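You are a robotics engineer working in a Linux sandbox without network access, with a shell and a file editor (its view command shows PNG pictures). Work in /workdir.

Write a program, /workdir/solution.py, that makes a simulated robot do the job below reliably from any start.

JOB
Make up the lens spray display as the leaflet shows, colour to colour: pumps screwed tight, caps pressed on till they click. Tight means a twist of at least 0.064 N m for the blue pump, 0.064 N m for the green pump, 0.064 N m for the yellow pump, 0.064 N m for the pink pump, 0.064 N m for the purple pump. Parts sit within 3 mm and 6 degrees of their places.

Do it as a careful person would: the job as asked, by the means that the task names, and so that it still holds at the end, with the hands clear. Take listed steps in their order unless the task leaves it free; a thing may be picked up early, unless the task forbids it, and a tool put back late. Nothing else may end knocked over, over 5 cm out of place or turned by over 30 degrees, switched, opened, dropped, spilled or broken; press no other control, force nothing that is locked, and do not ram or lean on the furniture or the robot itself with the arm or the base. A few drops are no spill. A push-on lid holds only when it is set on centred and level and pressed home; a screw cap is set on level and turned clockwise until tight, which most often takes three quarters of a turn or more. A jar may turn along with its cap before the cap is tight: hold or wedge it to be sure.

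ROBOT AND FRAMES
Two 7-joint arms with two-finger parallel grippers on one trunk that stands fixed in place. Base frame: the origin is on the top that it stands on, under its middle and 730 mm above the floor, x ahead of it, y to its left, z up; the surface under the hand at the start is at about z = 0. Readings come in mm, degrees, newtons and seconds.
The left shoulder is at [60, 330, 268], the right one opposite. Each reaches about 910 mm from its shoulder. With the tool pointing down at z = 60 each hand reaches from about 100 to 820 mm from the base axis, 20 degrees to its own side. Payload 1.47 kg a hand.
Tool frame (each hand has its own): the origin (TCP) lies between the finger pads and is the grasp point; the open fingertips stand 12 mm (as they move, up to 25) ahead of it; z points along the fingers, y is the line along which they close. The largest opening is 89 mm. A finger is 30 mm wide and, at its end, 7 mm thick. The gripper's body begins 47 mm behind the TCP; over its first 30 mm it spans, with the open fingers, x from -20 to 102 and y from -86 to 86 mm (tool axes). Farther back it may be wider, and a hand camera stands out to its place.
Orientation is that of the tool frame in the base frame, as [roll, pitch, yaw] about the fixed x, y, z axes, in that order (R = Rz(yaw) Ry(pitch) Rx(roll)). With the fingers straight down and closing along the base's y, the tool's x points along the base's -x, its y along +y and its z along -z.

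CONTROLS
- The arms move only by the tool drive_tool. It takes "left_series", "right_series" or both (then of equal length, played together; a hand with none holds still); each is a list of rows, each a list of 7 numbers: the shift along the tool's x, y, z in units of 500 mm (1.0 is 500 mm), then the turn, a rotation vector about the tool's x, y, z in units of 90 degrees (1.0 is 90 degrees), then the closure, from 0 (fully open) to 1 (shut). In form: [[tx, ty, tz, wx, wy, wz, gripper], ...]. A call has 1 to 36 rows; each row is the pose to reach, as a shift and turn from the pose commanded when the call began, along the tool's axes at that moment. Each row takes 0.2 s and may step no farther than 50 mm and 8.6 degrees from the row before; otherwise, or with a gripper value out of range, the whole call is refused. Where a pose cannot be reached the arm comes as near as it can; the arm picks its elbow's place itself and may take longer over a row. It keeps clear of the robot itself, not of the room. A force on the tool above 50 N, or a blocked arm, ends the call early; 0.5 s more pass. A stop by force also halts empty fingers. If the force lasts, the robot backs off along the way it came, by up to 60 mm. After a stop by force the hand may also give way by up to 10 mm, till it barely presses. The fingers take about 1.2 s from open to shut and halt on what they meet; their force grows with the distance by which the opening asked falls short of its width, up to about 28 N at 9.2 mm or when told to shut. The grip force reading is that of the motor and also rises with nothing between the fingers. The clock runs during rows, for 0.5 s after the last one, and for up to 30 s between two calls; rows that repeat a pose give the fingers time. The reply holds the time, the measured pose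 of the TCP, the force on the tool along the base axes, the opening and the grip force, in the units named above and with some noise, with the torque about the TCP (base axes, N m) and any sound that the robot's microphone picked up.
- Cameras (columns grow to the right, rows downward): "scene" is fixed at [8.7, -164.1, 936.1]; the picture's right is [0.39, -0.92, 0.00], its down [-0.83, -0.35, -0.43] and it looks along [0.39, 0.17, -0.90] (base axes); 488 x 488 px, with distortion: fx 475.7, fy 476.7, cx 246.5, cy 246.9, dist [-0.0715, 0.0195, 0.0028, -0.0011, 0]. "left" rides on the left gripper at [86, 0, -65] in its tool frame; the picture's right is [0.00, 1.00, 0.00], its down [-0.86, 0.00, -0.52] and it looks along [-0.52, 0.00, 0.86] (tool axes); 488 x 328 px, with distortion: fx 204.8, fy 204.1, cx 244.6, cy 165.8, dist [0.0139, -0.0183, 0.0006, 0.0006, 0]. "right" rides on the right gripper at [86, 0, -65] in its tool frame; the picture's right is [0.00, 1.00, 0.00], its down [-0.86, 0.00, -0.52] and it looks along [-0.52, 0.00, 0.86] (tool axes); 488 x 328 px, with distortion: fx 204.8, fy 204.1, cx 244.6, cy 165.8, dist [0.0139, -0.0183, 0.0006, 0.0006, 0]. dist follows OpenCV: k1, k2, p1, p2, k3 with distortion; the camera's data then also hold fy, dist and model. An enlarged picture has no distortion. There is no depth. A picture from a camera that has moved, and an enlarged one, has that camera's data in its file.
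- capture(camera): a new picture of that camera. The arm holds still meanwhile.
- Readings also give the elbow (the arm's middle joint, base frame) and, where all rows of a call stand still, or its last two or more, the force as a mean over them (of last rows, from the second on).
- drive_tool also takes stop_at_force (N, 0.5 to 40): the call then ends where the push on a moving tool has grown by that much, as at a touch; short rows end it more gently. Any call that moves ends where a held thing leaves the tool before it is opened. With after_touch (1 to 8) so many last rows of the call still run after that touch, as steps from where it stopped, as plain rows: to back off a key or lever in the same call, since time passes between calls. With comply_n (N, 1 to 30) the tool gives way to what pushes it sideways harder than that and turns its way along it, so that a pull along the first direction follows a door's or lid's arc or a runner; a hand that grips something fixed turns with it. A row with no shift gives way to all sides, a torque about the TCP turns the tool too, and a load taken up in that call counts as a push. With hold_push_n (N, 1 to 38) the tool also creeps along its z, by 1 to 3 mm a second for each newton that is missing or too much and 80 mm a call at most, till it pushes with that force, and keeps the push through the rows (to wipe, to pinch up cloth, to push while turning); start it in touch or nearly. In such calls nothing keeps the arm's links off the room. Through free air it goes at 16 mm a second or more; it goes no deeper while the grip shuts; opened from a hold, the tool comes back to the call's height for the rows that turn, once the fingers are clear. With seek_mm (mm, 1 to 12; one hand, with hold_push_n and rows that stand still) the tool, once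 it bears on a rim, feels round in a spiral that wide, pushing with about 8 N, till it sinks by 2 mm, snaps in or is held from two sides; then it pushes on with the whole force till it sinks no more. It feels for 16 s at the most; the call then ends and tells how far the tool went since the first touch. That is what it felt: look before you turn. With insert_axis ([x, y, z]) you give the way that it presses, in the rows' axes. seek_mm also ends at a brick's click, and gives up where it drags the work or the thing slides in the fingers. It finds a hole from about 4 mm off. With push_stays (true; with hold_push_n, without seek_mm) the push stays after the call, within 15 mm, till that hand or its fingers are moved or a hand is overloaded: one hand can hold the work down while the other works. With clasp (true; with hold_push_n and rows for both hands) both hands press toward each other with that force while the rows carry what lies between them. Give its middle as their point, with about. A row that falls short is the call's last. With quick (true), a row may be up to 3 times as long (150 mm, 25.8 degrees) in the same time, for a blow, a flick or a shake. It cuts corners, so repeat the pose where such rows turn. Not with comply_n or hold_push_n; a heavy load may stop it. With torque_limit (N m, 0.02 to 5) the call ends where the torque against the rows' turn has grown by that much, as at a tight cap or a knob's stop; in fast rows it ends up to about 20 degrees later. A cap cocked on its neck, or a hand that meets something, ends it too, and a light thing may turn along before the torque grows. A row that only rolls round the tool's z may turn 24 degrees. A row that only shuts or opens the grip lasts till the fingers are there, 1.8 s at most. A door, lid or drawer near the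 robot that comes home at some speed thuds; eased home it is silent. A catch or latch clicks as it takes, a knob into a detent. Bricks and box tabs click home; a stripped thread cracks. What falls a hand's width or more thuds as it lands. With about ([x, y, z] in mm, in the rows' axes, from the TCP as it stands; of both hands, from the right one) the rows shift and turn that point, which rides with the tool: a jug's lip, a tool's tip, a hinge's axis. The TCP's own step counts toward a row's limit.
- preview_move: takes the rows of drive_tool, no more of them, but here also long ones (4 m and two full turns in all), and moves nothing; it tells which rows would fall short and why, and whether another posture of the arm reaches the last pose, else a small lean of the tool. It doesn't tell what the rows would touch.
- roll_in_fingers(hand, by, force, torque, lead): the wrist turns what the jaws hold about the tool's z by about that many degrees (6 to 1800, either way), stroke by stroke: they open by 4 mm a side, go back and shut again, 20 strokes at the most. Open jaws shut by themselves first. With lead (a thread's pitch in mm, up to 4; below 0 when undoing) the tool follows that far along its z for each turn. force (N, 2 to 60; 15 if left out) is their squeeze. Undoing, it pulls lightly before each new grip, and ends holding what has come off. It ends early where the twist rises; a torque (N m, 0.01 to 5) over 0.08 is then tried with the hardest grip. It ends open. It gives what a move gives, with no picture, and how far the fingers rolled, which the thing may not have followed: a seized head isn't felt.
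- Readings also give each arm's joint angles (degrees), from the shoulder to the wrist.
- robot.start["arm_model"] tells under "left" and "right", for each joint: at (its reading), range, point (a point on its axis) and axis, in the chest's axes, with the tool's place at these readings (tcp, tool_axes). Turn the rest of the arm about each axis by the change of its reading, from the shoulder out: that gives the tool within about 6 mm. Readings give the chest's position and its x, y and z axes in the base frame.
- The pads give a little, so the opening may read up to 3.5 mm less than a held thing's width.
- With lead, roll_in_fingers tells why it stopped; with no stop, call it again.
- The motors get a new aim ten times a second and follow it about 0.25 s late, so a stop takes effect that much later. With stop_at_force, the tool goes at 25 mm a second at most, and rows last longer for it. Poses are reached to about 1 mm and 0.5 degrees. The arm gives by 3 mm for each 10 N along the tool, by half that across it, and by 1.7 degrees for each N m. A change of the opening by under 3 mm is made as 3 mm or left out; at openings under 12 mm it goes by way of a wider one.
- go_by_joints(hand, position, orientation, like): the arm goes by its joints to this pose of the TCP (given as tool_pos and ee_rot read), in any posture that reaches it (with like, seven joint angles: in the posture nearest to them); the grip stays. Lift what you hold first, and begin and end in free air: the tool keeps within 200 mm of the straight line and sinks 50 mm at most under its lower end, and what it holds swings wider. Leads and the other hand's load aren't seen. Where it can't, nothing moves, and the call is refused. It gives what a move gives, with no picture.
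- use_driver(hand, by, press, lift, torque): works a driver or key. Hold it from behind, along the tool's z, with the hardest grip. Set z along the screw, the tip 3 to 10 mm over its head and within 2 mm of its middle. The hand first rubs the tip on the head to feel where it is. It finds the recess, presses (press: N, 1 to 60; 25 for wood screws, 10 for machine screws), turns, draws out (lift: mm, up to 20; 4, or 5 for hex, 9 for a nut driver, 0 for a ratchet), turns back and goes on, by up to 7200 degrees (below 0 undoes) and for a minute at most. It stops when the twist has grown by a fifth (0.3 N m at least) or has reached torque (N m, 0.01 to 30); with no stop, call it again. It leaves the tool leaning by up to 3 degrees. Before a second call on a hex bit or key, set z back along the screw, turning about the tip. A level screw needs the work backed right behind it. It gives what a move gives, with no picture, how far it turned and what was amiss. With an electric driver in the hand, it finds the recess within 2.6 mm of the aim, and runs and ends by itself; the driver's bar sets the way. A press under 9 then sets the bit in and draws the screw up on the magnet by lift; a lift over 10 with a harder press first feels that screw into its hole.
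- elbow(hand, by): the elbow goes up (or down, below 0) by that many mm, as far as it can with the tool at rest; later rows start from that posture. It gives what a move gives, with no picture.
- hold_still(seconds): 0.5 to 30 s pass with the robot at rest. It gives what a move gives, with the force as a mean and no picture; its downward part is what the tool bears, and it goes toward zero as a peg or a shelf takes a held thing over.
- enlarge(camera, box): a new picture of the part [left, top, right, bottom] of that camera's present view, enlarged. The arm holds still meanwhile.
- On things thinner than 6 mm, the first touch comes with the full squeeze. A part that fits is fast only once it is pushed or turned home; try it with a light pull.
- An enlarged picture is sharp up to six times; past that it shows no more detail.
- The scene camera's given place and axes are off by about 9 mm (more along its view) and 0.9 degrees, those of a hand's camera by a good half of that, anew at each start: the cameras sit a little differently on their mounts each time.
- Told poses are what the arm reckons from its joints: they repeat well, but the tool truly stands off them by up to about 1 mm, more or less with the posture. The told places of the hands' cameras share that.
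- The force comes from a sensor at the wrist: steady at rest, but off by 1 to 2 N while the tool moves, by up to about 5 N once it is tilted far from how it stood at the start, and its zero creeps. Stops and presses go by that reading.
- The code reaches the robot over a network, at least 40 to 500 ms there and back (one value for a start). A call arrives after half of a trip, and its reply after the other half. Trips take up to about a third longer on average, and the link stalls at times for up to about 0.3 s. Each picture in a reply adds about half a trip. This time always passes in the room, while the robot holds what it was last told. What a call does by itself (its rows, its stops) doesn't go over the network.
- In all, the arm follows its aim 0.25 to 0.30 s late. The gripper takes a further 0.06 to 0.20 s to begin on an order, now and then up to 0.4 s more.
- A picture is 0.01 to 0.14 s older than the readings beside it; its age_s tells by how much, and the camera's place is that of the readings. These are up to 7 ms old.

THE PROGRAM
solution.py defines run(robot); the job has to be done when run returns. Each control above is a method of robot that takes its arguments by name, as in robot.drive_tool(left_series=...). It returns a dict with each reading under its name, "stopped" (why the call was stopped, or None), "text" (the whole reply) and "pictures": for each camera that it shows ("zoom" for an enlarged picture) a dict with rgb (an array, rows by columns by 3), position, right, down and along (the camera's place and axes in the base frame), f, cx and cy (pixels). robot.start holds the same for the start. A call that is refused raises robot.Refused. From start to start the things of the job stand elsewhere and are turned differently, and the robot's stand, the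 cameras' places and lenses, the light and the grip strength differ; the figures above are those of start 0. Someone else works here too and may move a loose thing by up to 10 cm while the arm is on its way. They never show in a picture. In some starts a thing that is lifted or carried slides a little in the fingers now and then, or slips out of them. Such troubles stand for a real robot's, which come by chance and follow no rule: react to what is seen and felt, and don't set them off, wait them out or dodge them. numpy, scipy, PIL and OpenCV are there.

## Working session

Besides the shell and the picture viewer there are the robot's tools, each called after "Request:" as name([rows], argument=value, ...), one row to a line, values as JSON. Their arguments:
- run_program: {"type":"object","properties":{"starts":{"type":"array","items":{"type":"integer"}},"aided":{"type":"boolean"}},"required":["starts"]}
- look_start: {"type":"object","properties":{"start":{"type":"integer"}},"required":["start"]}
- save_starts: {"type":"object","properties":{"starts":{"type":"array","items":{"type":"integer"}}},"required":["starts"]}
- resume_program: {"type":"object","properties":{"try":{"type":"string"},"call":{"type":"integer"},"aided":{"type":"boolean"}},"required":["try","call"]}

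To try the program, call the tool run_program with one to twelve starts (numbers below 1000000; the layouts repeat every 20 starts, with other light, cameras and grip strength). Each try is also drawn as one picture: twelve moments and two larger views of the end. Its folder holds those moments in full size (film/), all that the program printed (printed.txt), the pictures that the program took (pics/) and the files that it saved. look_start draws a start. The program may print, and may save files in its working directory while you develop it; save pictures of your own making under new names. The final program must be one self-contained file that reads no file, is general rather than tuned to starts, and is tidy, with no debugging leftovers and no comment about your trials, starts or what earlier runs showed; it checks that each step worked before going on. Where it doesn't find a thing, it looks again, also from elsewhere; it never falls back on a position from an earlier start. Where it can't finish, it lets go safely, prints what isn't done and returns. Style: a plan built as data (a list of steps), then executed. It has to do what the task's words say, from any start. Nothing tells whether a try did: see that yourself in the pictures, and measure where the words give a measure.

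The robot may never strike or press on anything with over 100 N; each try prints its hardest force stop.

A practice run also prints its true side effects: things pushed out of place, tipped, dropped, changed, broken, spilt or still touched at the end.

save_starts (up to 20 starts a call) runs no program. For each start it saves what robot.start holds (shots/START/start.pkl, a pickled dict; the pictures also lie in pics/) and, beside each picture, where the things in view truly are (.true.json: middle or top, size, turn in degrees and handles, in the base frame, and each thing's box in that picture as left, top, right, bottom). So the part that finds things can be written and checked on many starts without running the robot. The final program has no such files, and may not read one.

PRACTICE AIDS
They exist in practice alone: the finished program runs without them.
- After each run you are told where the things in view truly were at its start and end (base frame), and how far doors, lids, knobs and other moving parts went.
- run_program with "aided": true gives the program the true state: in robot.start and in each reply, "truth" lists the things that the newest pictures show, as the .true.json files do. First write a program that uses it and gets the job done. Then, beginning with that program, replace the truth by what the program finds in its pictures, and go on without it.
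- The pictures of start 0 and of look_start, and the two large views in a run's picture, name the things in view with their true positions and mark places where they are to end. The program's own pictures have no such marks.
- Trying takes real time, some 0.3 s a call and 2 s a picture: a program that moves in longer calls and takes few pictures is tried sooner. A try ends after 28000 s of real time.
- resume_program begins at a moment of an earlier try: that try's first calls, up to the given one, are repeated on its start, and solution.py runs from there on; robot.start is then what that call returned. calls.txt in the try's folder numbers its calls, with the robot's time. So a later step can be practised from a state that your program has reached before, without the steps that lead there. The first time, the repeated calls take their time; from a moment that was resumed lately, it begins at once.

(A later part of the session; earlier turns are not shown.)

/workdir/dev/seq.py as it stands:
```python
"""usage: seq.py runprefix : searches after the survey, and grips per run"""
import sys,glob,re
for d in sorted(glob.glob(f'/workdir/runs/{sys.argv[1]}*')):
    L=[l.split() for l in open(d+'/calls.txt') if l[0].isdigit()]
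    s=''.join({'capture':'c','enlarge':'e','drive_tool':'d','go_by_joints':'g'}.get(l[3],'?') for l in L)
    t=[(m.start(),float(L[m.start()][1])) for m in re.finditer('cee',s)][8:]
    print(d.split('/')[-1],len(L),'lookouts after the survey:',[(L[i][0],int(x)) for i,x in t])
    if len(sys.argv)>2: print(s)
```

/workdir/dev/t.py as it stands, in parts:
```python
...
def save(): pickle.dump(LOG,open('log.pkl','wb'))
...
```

View /tmp/m.png

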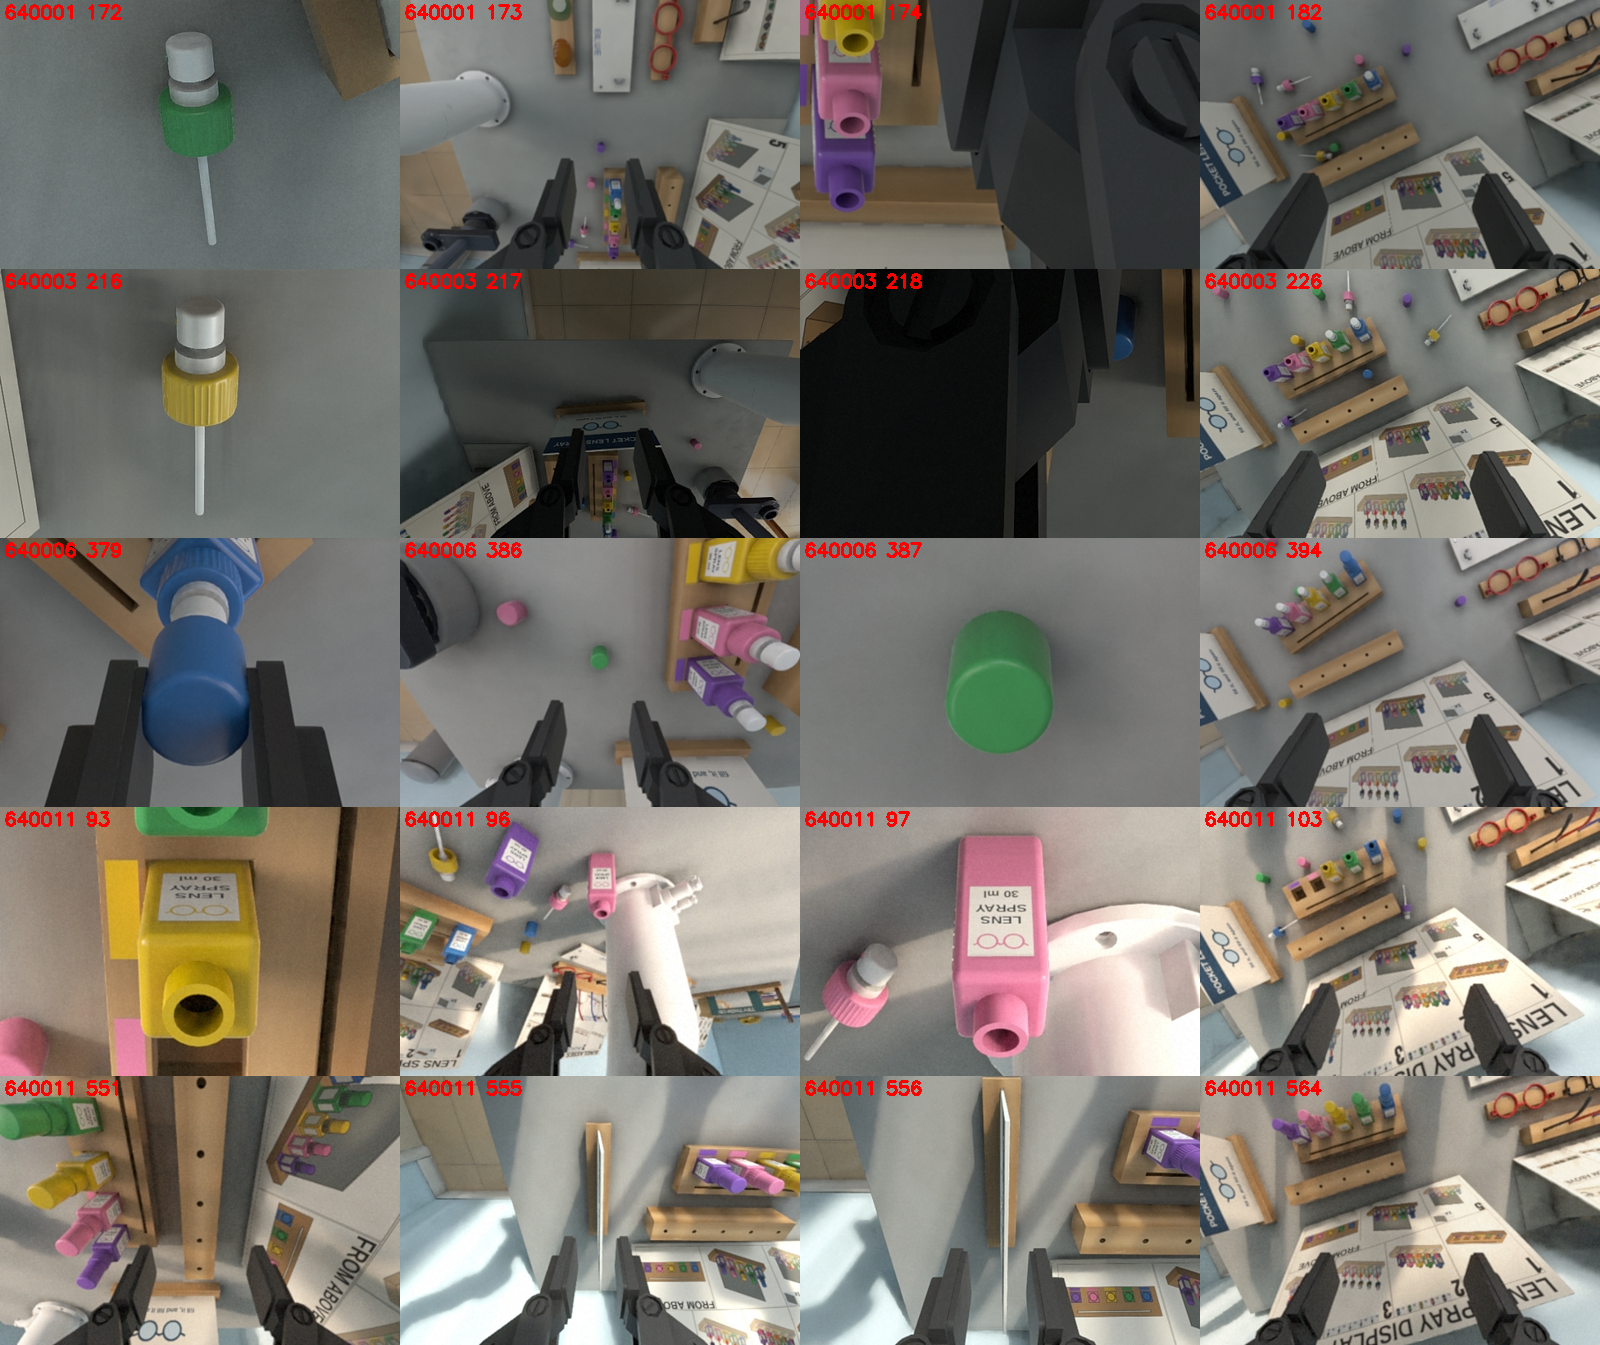

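Request:
run_program(starts=[820000,820004,820009,820010,820014,820017,820018,820019,820001,820006,820011,820012])

```text
start 820000: the program ran to its end; ended at 1100 s after 473 calls; force stops 0; side effects: none; picture: runs/052_start820000/film.png
truly, at the start (base frame, mm): counter block middle [361.0, -54.0, 14.0], turned -88.0 degrees; blue bottle middle [372.0, 178.0, 39.0], turned -83.0 degrees; green bottle middle [171.0, 120.0, 39.0], turned 62.0 degrees; yellow bottle middle [462.0, 232.0, 39.0], turned -27.0 degrees; pink bottle middle [229.0, 27.0, 39.0], turned -25.0 degrees; purple bottle middle [105.0, 187.0, 39.0], turned -146.0 degrees; header card middle [407.0, -317.0, 83.0], turned -1.0 degrees; blue pump middle [481.0, 130.0, 12.0], turned -123.0 degrees; blue cap middle [254.0, -48.0, 12.0], turned 97.0 degrees; green pump middle [547.0, -130.0, 49.0], turned 108.0 degrees; green cap middle [578.0, 180.0, 12.0], turned 113.0 degrees; yellow pump middle [213.0, -240.0, 12.0], turned -111.0 degrees; yellow cap middle [285.0, 40.0, 12.0], turned -141.0 degrees; pink pump middle [434.0, -121.0, 12.0], turned 89.0 degrees; pink cap middle [379.0, -224.0, 12.0], turned 127.0 degrees; purple pump middle [273.0, -226.0, 12.0], turned -86.0 degrees
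truly, at the end (base frame, mm): counter block middle [360.0, -53.0, 14.0], turned -90.0 degrees; blue bottle middle [347.0, 47.0, 47.0], turned -179.0 degrees; green bottle middle [347.0, -4.0, 47.0], turned -89.0 degrees; yellow bottle middle [348.0, -53.0, 47.0], turned -180.0 degrees; pink bottle middle [348.0, -103.0, 47.0], turned -179.0 degrees; purple bottle middle [348.0, -153.0, 47.0], turned 92.0 degrees; header card middle [386.0, -52.0, 88.0], turned 90.0 degrees; blue pump middle [347.0, 47.0, 67.0], turned 138.0 degrees; blue cap middle [347.0, 47.0, 102.0], turned -134.0 degrees; green pump middle [347.0, -4.0, 67.0], turned -21.0 degrees; green cap middle [347.0, -4.0, 102.0], turned -170.0 degrees; yellow pump middle [348.0, -53.0, 67.0], turned -163.0 degrees; yellow cap middle [348.0, -53.0, 102.0], turned -127.0 degrees; pink pump middle [348.0, -103.0, 67.0], turned -149.0 degrees; pink cap middle [348.0, -103.0, 102.0], turned -144.0 degrees; purple pump middle [348.0, -153.0, 67.0], turned 168.0 degrees
The display is made up.

start 820004: the program ran to its end; ended at 973 s after 499 calls; force stops 0; side effects: none; picture: runs/052_start820004/film.png
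truly, at the start (base frame, mm): counter block middle [330.0, 20.0, 14.0], turned -90.0 degrees; blue bottle middle [465.0, 310.0, 39.0], turned -60.0 degrees; green bottle middle [229.0, 186.0, 39.0], turned 128.0 degrees; yellow bottle middle [225.0, 315.0, 39.0], turned -72.0 degrees; pink bottle middle [395.0, 315.0, 39.0], turned 44.0 degrees; purple bottle middle [35.0, 213.0, 39.0], turned -88.0 degrees; header card middle [355.0, -241.0, 83.0], turned 31.0 degrees; blue pump middle [329.0, 219.0, 11.0], turned 113.0 degrees; green pump middle [425.0, -111.0, 12.0], turned 146.0 degrees; green cap middle [400.0, -11.0, 12.0], turned 70.0 degrees; yellow pump middle [467.0, 220.0, 12.0], turned -97.0 degrees; yellow cap middle [179.0, -162.0, 12.0], turned -48.0 degrees; pink pump middle [386.0, 232.0, 11.0], turned -9.0 degrees; pink cap middle [239.0, 54.0, 12.0], turned -45.0 degrees; purple pump middle [499.0, 44.0, 12.0], turned 90.0 degrees; purple cap middle [76.0, -48.0, 12.0], turned -162.0 degrees
truly, at the end (base frame, mm): counter block middle [327.0, 22.0, 14.0], turned -90.0 degrees; blue bottle middle [314.0, 122.0, 47.0], turned -178.0 degrees; green bottle middle [315.0, 72.0, 47.0], turned 92.0 degrees; yellow bottle middle [315.0, 22.0, 47.0], turned -179.0 degrees; pink bottle middle [315.0, -28.0, 47.0], turned 2.0 degrees; purple bottle middle [316.0, -78.0, 47.0], turned 92.0 degrees; header card middle [354.0, 23.0, 88.0], turned 91.0 degrees; blue pump middle [314.0, 122.0, 67.0], turned 32.0 degrees; blue cap middle [314.0, 122.0, 102.0], turned -57.0 degrees; green pump middle [315.0, 72.0, 67.0], turned 78.0 degrees; green cap middle [315.0, 72.0, 102.0], turned 146.0 degrees; yellow pump middle [315.0, 22.0, 67.0], turned 169.0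 degrees; yellow cap middle [315.0, 22.0, 102.0], turned -46.0 degrees; pink pump middle [315.0, -28.0, 67.0], turned 13.0 degrees; pink cap middle [315.0, -28.0, 102.0], turned 160.0 degrees; purple pump middle [316.0, -78.0, 67.0], turned -116.0 degrees
The display is made up.

start 820009: the program ran to its end; ended at 1061 s after 508 calls; force stops 0; side effects: none; picture: runs/052_start820009/film.png
truly, at the start (base frame, mm): counter block middle [337.0, 64.0, 14.0], turned -85.0 degrees; blue bottle middle [249.0, 211.0, 39.0], turned 134.0 degrees; green bottle middle [89.0, 241.0, 39.0], turned 87.0 degrees; yellow bottle middle [237.0, -37.0, 39.0], turned 15.0 degrees; pink bottle middle [174.0, 172.0, 39.0], turned 127.0 degrees; purple bottle middle [368.0, 244.0, 39.0], turned -120.0 degrees; header card middle [426.0, -215.0, 83.0], turned -3.0 degrees; blue pump middle [492.0, -147.0, 12.0], turned -26.0 degrees; blue cap middle [264.0, -199.0, 12.0], turned 173.0 degrees; green pump middle [495.0, 122.0, 12.0], turned 81.0 degrees; green cap middle [214.0, -158.0, 12.0], turned -55.0 degrees; yellow pump middle [423.0, -144.0, 12.0], turned -152.0 degrees; yellow cap middle [233.0, 60.0, 12.0], turned -104.0 degrees; pink pump middle [448.0, 242.0, 12.0], turned -88.0 degrees; pink cap middle [358.0, -111.0, 12.0], turned 15.0 degrees; purple pump middle [127.0, -29.0, 12.0], turned -21.0 degrees
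truly, at the end (base frame, mm): counter block middle [337.0, 63.0, 14.0], turned -85.0 degrees; blue bottle middle [317.0, 161.0, 47.0], turned 6.0 degrees; green bottle middle [321.0, 111.0, 47.0], turned 96.0 degrees; yellow bottle middle [326.0, 62.0, 47.0], turned -84.0 degrees; pink bottle middle [330.0, 12.0, 47.0], turned -84.0 degrees; purple bottle middle [335.0, -38.0, 47.0], turned 95.0 degrees; header card middle [365.0, 66.0, 88.0], turned -85.0 degrees; blue pump middle [317.0, 161.0, 67.0], turned 103.0 degrees; blue cap middle [317.0, 161.0, 102.0], turned 34.0 degrees; green pump middle [321.0, 111.0, 67.0], turned 22.0 degrees; green cap middle [321.0, 111.0, 102.0], turned -97.0 degrees; yellow pump middle [326.0, 62.0, 67.0], turned 156.0 degrees; yellow cap middle [326.0, 62.0, 102.0], turned 53.0 degrees; pink pump middle [330.0, 12.0, 67.0], turned -157.0 degrees; pink cap middle [330.0, 12.0, 102.0], turned -124.0 degrees; purple pump middle [335.0, -38.0, 67.0], turned -133.0 degrees
The display is made up.

start 820010: the program ran to its end; ended at 851 s after 458 calls; force stops 0; side effects: none; picture: runs/052_start820010/film.png
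truly, at the start (base frame, mm): counter block middle [360.0, -66.0, 14.0], turned -89.0 degrees; blue bottle middle [321.0, 156.0, 39.0], turned 178.0 degrees; green bottle middle [267.0, 115.0, 39.0], turned -92.0 degrees; yellow bottle middle [395.0, 149.0, 39.0], turned 6.0 degrees; pink bottle middle [276.0, 24.0, 39.0], turned -165.0 degrees; purple bottle middle [90.0, 91.0, 39.0], turned -98.0 degrees; header card middle [379.0, -350.0, 83.0], turned 1.0 degrees; blue pump middle [446.0, -123.0, 12.0], turned 85.0 degrees; blue cap middle [232.0, -232.0, 12.0], turned 72.0 degrees; green pump middle [386.0, -258.0, 12.0], turned -178.0 degrees; green cap middle [287.0, -68.0, 12.0], turned 99.0 degrees; yellow pump middle [445.0, 19.0, 12.0], turned 71.0 degrees; yellow cap middle [108.0, -75.0, 12.0], turned -156.0 degrees; pink pump middle [450.0, 119.0, 12.0], turned 95.0 degrees; pink cap middle [160.0, 9.0, 12.0], turned 127.0 degrees; purple pump middle [523.0, -311.0, 12.0], turned 89.0 degrees
truly, at the end (base frame, mm): counter block middle [360.0, -66.0, 14.0], turned -90.0 degrees; blue bottle middle [348.0, 34.0, 47.0], turned 91.0 degrees; green bottle middle [347.0, -17.0, 47.0], turned -90.0 degrees; yellow bottle middle [348.0, -66.0, 47.0], turned -89.0 degrees; pink bottle middle [348.0, -117.0, 47.0], turned 91.0 degrees; purple bottle middle [348.0, -166.0, 47.0], turned 91.0 degrees; header card middle [387.0, -65.0, 88.0], turned 90.0 degrees; blue pump middle [348.0, 34.0, 67.0], turned 152.0 degrees; blue cap middle [348.0, 34.0, 102.0], turned -60.0 degrees; green pump middle [347.0, -17.0, 67.0], turned -173.0 degrees; green cap middle [347.0, -17.0, 102.0], turned 109.0 degrees; yellow pump middle [348.0, -66.0, 67.0], turned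 151.0 degrees; yellow cap middle [348.0, -66.0, 102.0], turned 23.0 degrees; pink pump middle [348.0, -117.0, 67.0], turned -179.0 degrees; pink cap middle [348.0, -117.0, 102.0], turned 22.0 degrees; purple pump middle [348.0, -166.0, 67.0], turned 165.0 degrees
The display is made up.

start 820014: the program ran to its end; ended at 1077 s after 510 calls; force stops 0; side effects: none; picture: runs/052_start820014/film.png
truly, at the start (base frame, mm): counter block middle [395.0, -73.0, 14.0], turned -91.0 degrees; blue bottle middle [264.0, 138.0, 39.0], turned 72.0 degrees; green bottle middle [329.0, 149.0, 39.0], turned 38.0 degrees; yellow bottle middle [201.0, 142.0, 39.0], turned -149.0 degrees; pink bottle middle [214.0, 213.0, 39.0], turned -72.0 degrees; purple bottle middle [270.0, -167.0, 39.0], turned -73.0 degrees; header card middle [334.0, -247.0, 83.0], turned 4.0 degrees; blue pump middle [257.0, -4.0, 12.0], turned 12.0 degrees; blue cap middle [296.0, 199.0, 12.0], turned 48.0 degrees; green pump middle [488.0, 120.0, 12.0], turned 45.0 degrees; green cap middle [424.0, 155.0, 12.0], turned 164.0 degrees; yellow pump middle [491.0, -292.0, 12.0], turned 80.0 degrees; yellow cap middle [363.0, 89.0, 12.0], turned -74.0 degrees; pink pump middle [540.0, 52.0, 12.0], turned -82.0 degrees; pink cap middle [544.0, -269.0, 12.0], turned 67.0 degrees; purple pump middle [388.0, -369.0, 12.0], turned -28.0 degrees
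truly, at the end (base frame, mm): counter block middle [395.0, -73.0, 14.0], turned -91.0 degrees; blue bottle middle [385.0, 27.0, 47.0], turned -92.0 degrees; green bottle middle [384.0, -23.0, 47.0], turned -92.0 degrees; yellow bottle middle [383.0, -72.0, 47.0], turned 90.0 degrees; pink bottle middle [382.0, -123.0, 47.0], turned -1.0 degrees; purple bottle middle [381.0, -173.0, 47.0], turned -90.0 degrees; header card middle [422.0, -72.0, 88.0], turned 89.0 degrees; blue pump middle [385.0, 27.0, 67.0], turned 88.0 degrees; blue cap middle [385.0, 27.0, 102.0], turned 73.0 degrees; green pump middle [384.0, -23.0, 67.0], turned 175.0 degrees; green cap middle [384.0, -23.0, 102.0], turned -158.0 degrees; yellow pump middle [383.0, -72.0, 67.0], turned 147.0 degrees; yellow cap middle [383.0, -72.0, 102.0], turned -19.0 degrees; pink pump middle [382.0, -123.0, 67.0], turned 149.0 degrees; pink cap middle [382.0, -123.0, 102.0], turned 109.0 degrees; purple pump middle [381.0, -173.0, 67.0], turned 135.0 degrees
The display is made up.

start 820017: the program ran to its end; ended at 1015 s after 513 calls; force stops 0; side effects: none; picture: runs/052_start820017/film.png
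truly, at the start (base frame, mm): counter block middle [376.0, -64.0, 14.0], turned -90.0 degrees; blue bottle middle [203.0, 74.0, 39.0], turned -10.0 degrees; green bottle middle [261.0, 21.0, 39.0], turned 170.0 degrees; yellow bottle middle [376.0, 146.0, 39.0], turned -55.0 degrees; pink bottle middle [276.0, -129.0, 39.0], turned 72.0 degrees; purple bottle middle [167.0, 220.0, 39.0], turned -170.0 degrees; header card middle [380.0, -303.0, 83.0], turned 0.0 degrees; blue pump middle [544.0, -250.0, 12.0], turned 97.0 degrees; blue cap middle [230.0, -43.0, 12.0], turned 38.0 degrees; green pump middle [199.0, -331.0, 12.0], turned -20.0 degrees; green cap middle [308.0, 79.0, 12.0], turned -10.0 degrees; yellow pump middle [443.0, 220.0, 12.0], turned 23.0 degrees; yellow cap middle [184.0, -249.0, 12.0], turned -125.0 degrees; pink pump middle [498.0, 122.0, 12.0], turned 102.0 degrees; pink cap middle [294.0, -40.0, 12.0], turned 104.0 degrees; purple pump middle [310.0, -245.0, 12.0], turned -171.0 degrees
truly, at the end (base frame, mm): counter block middle [375.0, -65.0, 14.0], turned -91.0 degrees; blue bottle middle [365.0, 36.0, 47.0], turned 180.0 degrees; green bottle middle [364.0, -14.0, 47.0], turned 89.0 degrees; yellow bottle middle [363.0, -65.0, 47.0], turned -90.0 degrees; pink bottle middle [362.0, -115.0, 47.0], turned 0.0 degrees; purple bottle middle [362.0, -164.0, 47.0], turned 89.0 degrees; header card middle [402.0, -64.0, 88.0], turned 89.0 degrees; blue pump middle [365.0, 36.0, 67.0], turned 91.0 degrees; blue cap middle [365.0, 36.0, 102.0], turned 117.0 degrees; green pump middle [364.0, -14.0, 67.0], turned -179.0 degrees; green cap middle [364.0, -14.0, 102.0], turned -81.0 degrees; yellow pump middle [363.0, -65.0, 67.0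], turned 151.0 degrees; yellow cap middle [363.0, -65.0, 102.0], turned -140.0 degrees; pink pump middle [362.0, -115.0, 67.0], turned 151.0 degrees; pink cap middle [362.0, -115.0, 102.0], turned -14.0 degrees; purple pump middle [362.0, -164.0, 67.0], turned 136.0 degrees
The display is made up.

start 820018: the program ran to its end; ended at 980 s after 505 calls; force stops 0; side effects: none; picture: runs/052_start820018/film.png
truly, at the start (base frame, mm): counter block middle [389.0, 43.0, 14.0], turned -75.0 degrees; blue bottle middle [537.0, 190.0, 39.0], turned -111.0 degrees; green bottle middle [168.0, 7.0, 39.0], turned 27.0 degrees; yellow bottle middle [284.0, 131.0, 39.0], turned -11.0 degrees; pink bottle middle [266.0, 268.0, 39.0], turned -6.0 degrees; purple bottle middle [456.0, 240.0, 39.0], turned 58.0 degrees; header card middle [285.0, -221.0, 83.0], turned -31.0 degrees; blue pump middle [524.0, 295.0, 12.0], turned -2.0 degrees; blue cap middle [256.0, 217.0, 12.0], turned 51.0 degrees; green pump middle [263.0, -22.0, 12.0], turned -170.0 degrees; green cap middle [488.0, 342.0, 12.0], turned -145.0 degrees; yellow pump middle [541.0, -78.0, 11.0], turned 3.0 degrees; yellow cap middle [382.0, 263.0, 12.0], turned 70.0 degrees; pink pump middle [505.0, 130.0, 49.0], turned -90.0 degrees; pink cap middle [208.0, 234.0, 12.0], turned 74.0 degrees; purple pump middle [461.0, -170.0, 12.0], turned -109.0 degrees
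truly, at the end (base frame, mm): counter block middle [389.0, 43.0, 14.0], turned -75.0 degrees; blue bottle middle [352.0, 136.0, 47.0], turned 105.0 degrees; green bottle middle [365.0, 88.0, 47.0], turned -74.0 degrees; yellow bottle middle [378.0, 40.0, 47.0], turned -74.0 degrees; pink bottle middle [391.0, -9.0, 47.0], turned -74.0 degrees; purple bottle middle [404.0, -56.0, 47.0], turned 16.0 degrees; header card middle [416.0, 51.0, 88.0], turned -75.0 degrees; blue pump middle [352.0, 136.0, 67.0], turned 15.0 degrees; blue cap middle [352.0, 136.0, 102.0], turned -75.0 degrees; green pump middle [365.0, 88.0, 67.0], turned -163.0 degrees; green cap middle [365.0, 88.0, 102.0], turned -46.0 degrees; yellow pump middle [378.0, 40.0, 67.0], turned -178.0 degrees; yellow cap middle [378.0, 40.0, 102.0], turned -34.0 degrees; pink pump middle [391.0, -9.0, 67.0], turned -85.0 degrees; pink cap middle [391.0, -9.0, 102.0], turned 126.0 degrees; purple pump middle [404.0, -56.0, 67.0], turned -26.0 degrees
The display is made up.

start 820019: the program ran to its end; ended at 1053 s after 503 calls; force stops 0; side effects: none; picture: runs/052_start820019/film.png
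truly, at the start (base frame, mm): counter block middle [346.0, -41.0, 14.0], turned -96.0 degrees; blue bottle middle [123.0, 179.0, 39.0], turned -99.0 degrees; green bottle middle [127.0, 60.0, 39.0], turned -78.0 degrees; yellow bottle middle [476.0, 250.0, 39.0], turned -140.0 degrees; pink bottle middle [219.0, 171.0, 39.0], turned -3.0 degrees; purple bottle middle [218.0, -15.0, 39.0], turned -69.0 degrees; header card middle [460.0, -254.0, 83.0], turned -5.0 degrees; blue pump middle [395.0, 150.0, 12.0], turned 90.0 degrees; blue cap middle [264.0, -42.0, 12.0], turned 7.0 degrees; green pump middle [297.0, -292.0, 12.0], turned -171.0 degrees; green cap middle [519.0, 158.0, 12.0], turned 115.0 degrees; yellow pump middle [449.0, -168.0, 12.0], turned -140.0 degrees; yellow cap middle [453.0, -100.0, 12.0], turned 132.0 degrees; pink pump middle [293.0, 151.0, 12.0], turned -90.0 degrees; pink cap middle [266.0, 58.0, 12.0], turned -179.0 degrees; purple pump middle [451.0, 37.0, 12.0], turned 80.0 degrees
truly, at the end (base frame, mm): counter block middle [346.0, -42.0, 14.0], turned -96.0 degrees; blue bottle middle [343.0, 59.0, 47.0], turned -6.0 degrees; green bottle middle [339.0, 9.0, 47.0], turned 175.0 degrees; yellow bottle middle [334.0, -40.0, 47.0], turned 174.0 degrees; pink bottle middle [329.0, -90.0, 47.0], turned -95.0 degrees; purple bottle middle [324.0, -140.0, 47.0], turned -95.0 degrees; header card middle [372.0, -44.0, 88.0], turned -96.0 degrees; blue pump middle [343.0, 59.0, 67.0], turned 40.0 degrees; blue cap middle [343.0, 59.0, 102.0], turned -125.0 degrees; green pump middle [339.0, 9.0, 67.0], turned 160.0 degrees; green cap middle [339.0, 9.0, 102.0], turned -143.0 degrees; yellow pump middle [334.0, -40.0, 67.0], turned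 -21.0 degrees; yellow cap middle [334.0, -40.0, 102.0], turned -36.0 degrees; pink pump middle [329.0, -90.0, 67.0], turned 25.0 degrees; pink cap middle [329.0, -90.0, 102.0], turned -5.0 degrees; purple pump middle [324.0, -140.0, 67.0], turned 6.0 degrees
The display is made up.

start 820001: the program ran to its end; ended at 1161 s after 507 calls; force stops 0; side effects: none; picture: runs/052_start820001/film.png
truly, at the start (base frame, mm): counter block middle [380.0, 20.0, 14.0], turned -90.0 degrees; blue bottle middle [191.0, 122.0, 39.0], turned -5.0 degrees; green bottle middle [530.0, 355.0, 39.0], turned -2.0 degrees; yellow bottle middle [462.0, 190.0, 39.0], turned 77.0 degrees; pink bottle middle [304.0, 272.0, 39.0], turned -84.0 degrees; purple bottle middle [129.0, 251.0, 39.0], turned 7.0 degrees; header card middle [363.0, -199.0, 83.0], turned -1.0 degrees; blue pump middle [421.0, 277.0, 12.0], turned -13.0 degrees; blue cap middle [189.0, 42.0, 12.0], turned -174.0 degrees; green pump middle [474.0, -274.0, 12.0], turned 160.0 degrees; green cap middle [458.0, -37.0, 12.0], turned 167.0 degrees; yellow pump middle [457.0, -93.0, 12.0], turned 63.0 degrees; yellow cap middle [379.0, -136.0, 12.0], turned -88.0 degrees; pink pump middle [283.0, -49.0, 12.0], turned -96.0 degrees; pink cap middle [306.0, 111.0, 12.0], turned -148.0 degrees; purple pump middle [252.0, -131.0, 12.0], turned 161.0 degrees
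truly, at the end (base frame, mm): counter block middle [380.0, 20.0, 14.0], turned -90.0 degrees; blue bottle middle [369.0, 120.0, 47.0], turned -90.0 degrees; green bottle middle [368.0, 70.0, 47.0], turned -90.0 degrees; yellow bottle middle [368.0, 21.0, 47.0], turned -90.0 degrees; pink bottle middle [368.0, -30.0, 47.0], turned -179.0 degrees; purple bottle middle [367.0, -80.0, 47.0], turned -179.0 degrees; header card middle [407.0, 20.0, 88.0], turned 90.0 degrees; blue pump middle [369.0, 120.0, 67.0], turned 30.0 degrees; blue cap middle [369.0, 120.0, 102.0], turned 60.0 degrees; green pump middle [368.0, 70.0, 67.0], turned -179.0 degrees; green cap middle [368.0, 70.0, 102.0], turned -2.0 degrees; yellow pump middle [368.0, 21.0, 67.0], turned 150.0 degrees; yellow cap middle [368.0, 21.0, 102.0], turned -37.0 degrees; pink pump middle [368.0, -30.0, 67.0], turned 151.0 degrees; pink cap middle [368.0, -30.0, 102.0], turned -153.0 degrees; purple pump middle [367.0, -80.0, 67.0], turned 152.0 degrees
The display is made up.

start 820006: the program ran to its end; ended at 993 s after 520 calls; force stops 0; side effects: none; picture: runs/052_start820006/film.png
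truly, at the start (base frame, mm): counter block middle [287.0, 33.0, 14.0], turned -82.0 degrees; blue bottle middle [102.0, 81.0, 39.0], turned -53.0 degrees; green bottle middle [165.0, 146.0, 39.0], turned -54.0 degrees; yellow bottle middle [392.0, 145.0, 39.0], turned -7.0 degrees; pink bottle middle [458.0, 324.0, 39.0], turned -140.0 degrees; purple bottle middle [233.0, 244.0, 39.0], turned 4.0 degrees; header card middle [315.0, -243.0, 83.0], turned 2.0 degrees; blue pump middle [494.0, 201.0, 12.0], turned 97.0 degrees; blue cap middle [384.0, 90.0, 12.0], turned 137.0 degrees; green pump middle [497.0, 114.0, 11.0], turned -20.0 degrees; green cap middle [178.0, -63.0, 12.0], turned 90.0 degrees; yellow pump middle [177.0, 67.0, 12.0], turned -130.0 degrees; yellow cap middle [440.0, -176.0, 12.0], turned -112.0 degrees; pink pump middle [417.0, 213.0, 12.0], turned 24.0 degrees; pink cap middle [90.0, -14.0, 12.0], turned 38.0 degrees; purple pump middle [464.0, -138.0, 11.0], turned -82.0 degrees
truly, at the end (base frame, mm): counter block middle [287.0, 32.0, 14.0], turned -83.0 degrees; blue bottle middle [264.0, 129.0, 47.0], turned -172.0 degrees; green bottle middle [270.0, 80.0, 47.0], turned 98.0 degrees; yellow bottle middle [276.0, 31.0, 47.0], turned -83.0 degrees; pink bottle middle [281.0, -19.0, 47.0], turned -173.0 degrees; purple bottle middle [287.0, -69.0, 47.0], turned 97.0 degrees; header card middle [315.0, 35.0, 88.0], turned 97.0 degrees; blue pump middle [264.0, 129.0, 67.0], turned -172.0 degrees; blue cap middle [264.0, 129.0, 102.0], turned 108.0 degrees; green pump middle [270.0, 80.0, 67.0], turned 53.0 degrees; green cap middle [270.0, 80.0, 102.0], turned -29.0 degrees; yellow pump middle [276.0, 31.0, 67.0], turned 6.0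 degrees; yellow cap middle [276.0, 31.0, 102.0], turned -26.0 degrees; pink pump middle [281.0, -19.0, 67.0], turned -111.0 degrees; pink cap middle [281.0, -19.0, 102.0], turned -149.0 degrees; purple pump middle [287.0, -69.0, 67.0], turned -144.0 degrees
The display is made up.

start 820011: the program ran to its end; ended at 1075 s after 556 calls; force stops 0; side effects: none; picture: runs/052_start820011/film.png
truly, at the start (base frame, mm): counter block middle [300.0, 57.0, 14.0], turned -91.0 degrees; blue bottle middle [256.0, 294.0, 39.0], turned -61.0 degrees; green bottle middle [170.0, -27.0, 39.0], turned 71.0 degrees; yellow bottle middle [394.0, 297.0, 39.0], turned 97.0 degrees; pink bottle middle [46.0, 238.0, 39.0], turned -43.0 degrees; purple bottle middle [88.0, 160.0, 39.0], turned -178.0 degrees; header card middle [336.0, -217.0, 83.0], turned 0.0 degrees; blue pump middle [337.0, -128.0, 12.0], turned -84.0 degrees; blue cap middle [227.0, 241.0, 12.0], turned 121.0 degrees; green pump middle [379.0, -306.0, 12.0], turned -56.0 degrees; green cap middle [211.0, -111.0, 12.0], turned 176.0 degrees; yellow pump middle [152.0, 103.0, 12.0], turned 17.0 degrees; yellow cap middle [307.0, 268.0, 12.0], turned 26.0 degrees; pink pump middle [141.0, 235.0, 12.0], turned -171.0 degrees; pink cap middle [224.0, -4.0, 12.0], turned 1.0 degrees; purple pump middle [411.0, 176.0, 12.0], turned -19.0 degrees
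truly, at the end (base frame, mm): counter block middle [294.0, 60.0, 14.0], turned -92.0 degrees; blue bottle middle [286.0, 160.0, 47.0], turned -3.0 degrees; green bottle middle [284.0, 111.0, 47.0], turned -91.0 degrees; yellow bottle middle [282.0, 60.0, 47.0], turned -1.0 degrees; pink bottle middle [281.0, 10.0, 47.0], turned -1.0 degrees; purple bottle middle [279.0, -39.0, 47.0], turned 179.0 degrees; header card middle [321.0, 60.0, 88.0], turned 88.0 degrees; blue pump middle [286.0, 160.0, 67.0], turned 27.0 degrees; blue cap middle [286.0, 160.0, 102.0], turned 174.0 degrees; green pump middle [284.0, 111.0, 67.0], turned -46.0 degrees; green cap middle [284.0, 111.0, 102.0], turned -111.0 degrees; yellow pump middle [282.0, 60.0, 67.0], turned 179.0 degrees; yellow cap middle [282.0, 60.0, 102.0], turned 0.0 degrees; pink pump middle [281.0, 10.0, 67.0], turned 161.0 degrees; pink cap middle [281.0, 10.0, 102.0], turned -155.0 degrees; purple pump middle [279.0, -39.0, 67.0], turned 41.0 degrees
The display is made up.

start 820012: the program ran to its end; ended at 1108 s after 531 calls; force stops 0; side effects: none; picture: runs/052_start820012/film.png
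truly, at the start (base frame, mm): counter block middle [413.0, -85.0, 14.0], turned -89.0 degrees; blue bottle middle [384.0, 135.0, 39.0], turned 97.0 degrees; green bottle middle [302.0, 109.0, 39.0], turned 82.0 degrees; yellow bottle middle [476.0, 235.0, 39.0], turned -10.0 degrees; pink bottle middle [323.0, 34.0, 39.0], turned -87.0 degrees; purple bottle middle [193.0, 215.0, 39.0], turned -27.0 degrees; header card middle [272.0, -308.0, 83.0], turned -3.0 degrees; blue pump middle [511.0, -280.0, 12.0], turned 162.0 degrees; blue cap middle [159.0, -140.0, 12.0], turned 162.0 degrees; green pump middle [555.0, 77.0, 12.0], turned -123.0 degrees; green cap middle [478.0, 154.0, 12.0], turned -14.0 degrees; yellow pump middle [294.0, -152.0, 12.0], turned -125.0 degrees; yellow cap middle [223.0, 64.0, 12.0], turned 129.0 degrees; pink pump middle [547.0, -42.0, 12.0], turned -103.0 degrees; pink cap middle [238.0, -56.0, 12.0], turned -131.0 degrees; purple pump middle [176.0, 38.0, 12.0], turned 114.0 degrees
truly, at the end (base frame, mm): counter block middle [412.0, -85.0, 14.0], turned -90.0 degrees; blue bottle middle [399.0, 15.0, 47.0], turned 1.0 degrees; green bottle middle [400.0, -36.0, 47.0], turned 91.0 degrees; yellow bottle middle [400.0, -86.0, 47.0], turned 2.0 degrees; pink bottle middle [401.0, -135.0, 47.0], turned -179.0 degrees; purple bottle middle [401.0, -185.0, 47.0], turned -180.0 degrees; header card middle [439.0, -84.0, 88.0], turned -90.0 degrees; blue pump middle [399.0, 15.0, 67.0], turned 179.0 degrees; blue cap middle [399.0, 15.0, 102.0], turned 92.0 degrees; green pump middle [400.0, -36.0, 67.0], turned 18.0 degrees; green cap middle [400.0, -36.0, 102.0], turned -150.0 degrees; yellow pump middle [400.0, -86.0, 67.0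], turned 164.0 degrees; yellow cap middle [400.0, -86.0, 102.0], turned 104.0 degrees; pink pump middle [401.0, -135.0, 67.0], turned 165.0 degrees; pink cap middle [401.0, -135.0, 102.0], turned -31.0 degrees; purple pump middle [401.0, -185.0, 67.0], turned 165.0 degrees
The display is made up.
```

```bash
cd /workdir; python3 dev/seq.py 052; python3 - <<'E'
import glob,os,numpy as np,cv2
from PIL import Image
rows=[]
for d in sorted(glob.glob('/workdir/runs/05[12]_*')):
    f=sorted(glob.glob(d+'/pics/*.png'),key=lambda f:int(os.path.basename(f).split('_')[0]))[-1]
    im=np.array(Image.open(f).convert('RGB').resize((400,268)));im=(255*(im/255)**.8).astype(np.uint8)
    cv2.putText(im,d[-6:],(4,260),0,.6,(255,0,0),2);rows.append(im)
Image.fromarray(np.vstack([np.hstack(rows[i:i+4]) for i in range(0,24,4)])).save('/tmp/ends.png')
E
```

```text
052_start820000 473 lookouts after the survey: [('399', 945), ('403', 949)]
052_start820001 506 lookouts after the survey: [('142', 309), ('146', 318)]
052_start820004 497 lookouts after the survey: []
052_start820006 520 lookouts after the survey: [('228', 418), ('232', 426)]
052_start820009 508 lookouts after the survey: [('334', 691), ('339', 701)]
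052_start820010 453 lookouts after the survey: []
052_start820011 555 lookouts after the survey: []
052_start820012 522 lookouts after the survey: []
052_start820014 510 lookouts after the survey: []
052_start820017 508 lookouts after the survey: []
052_start820018 505 lookouts after the survey: []
052_start820019 503 lookouts after the survey: []
```

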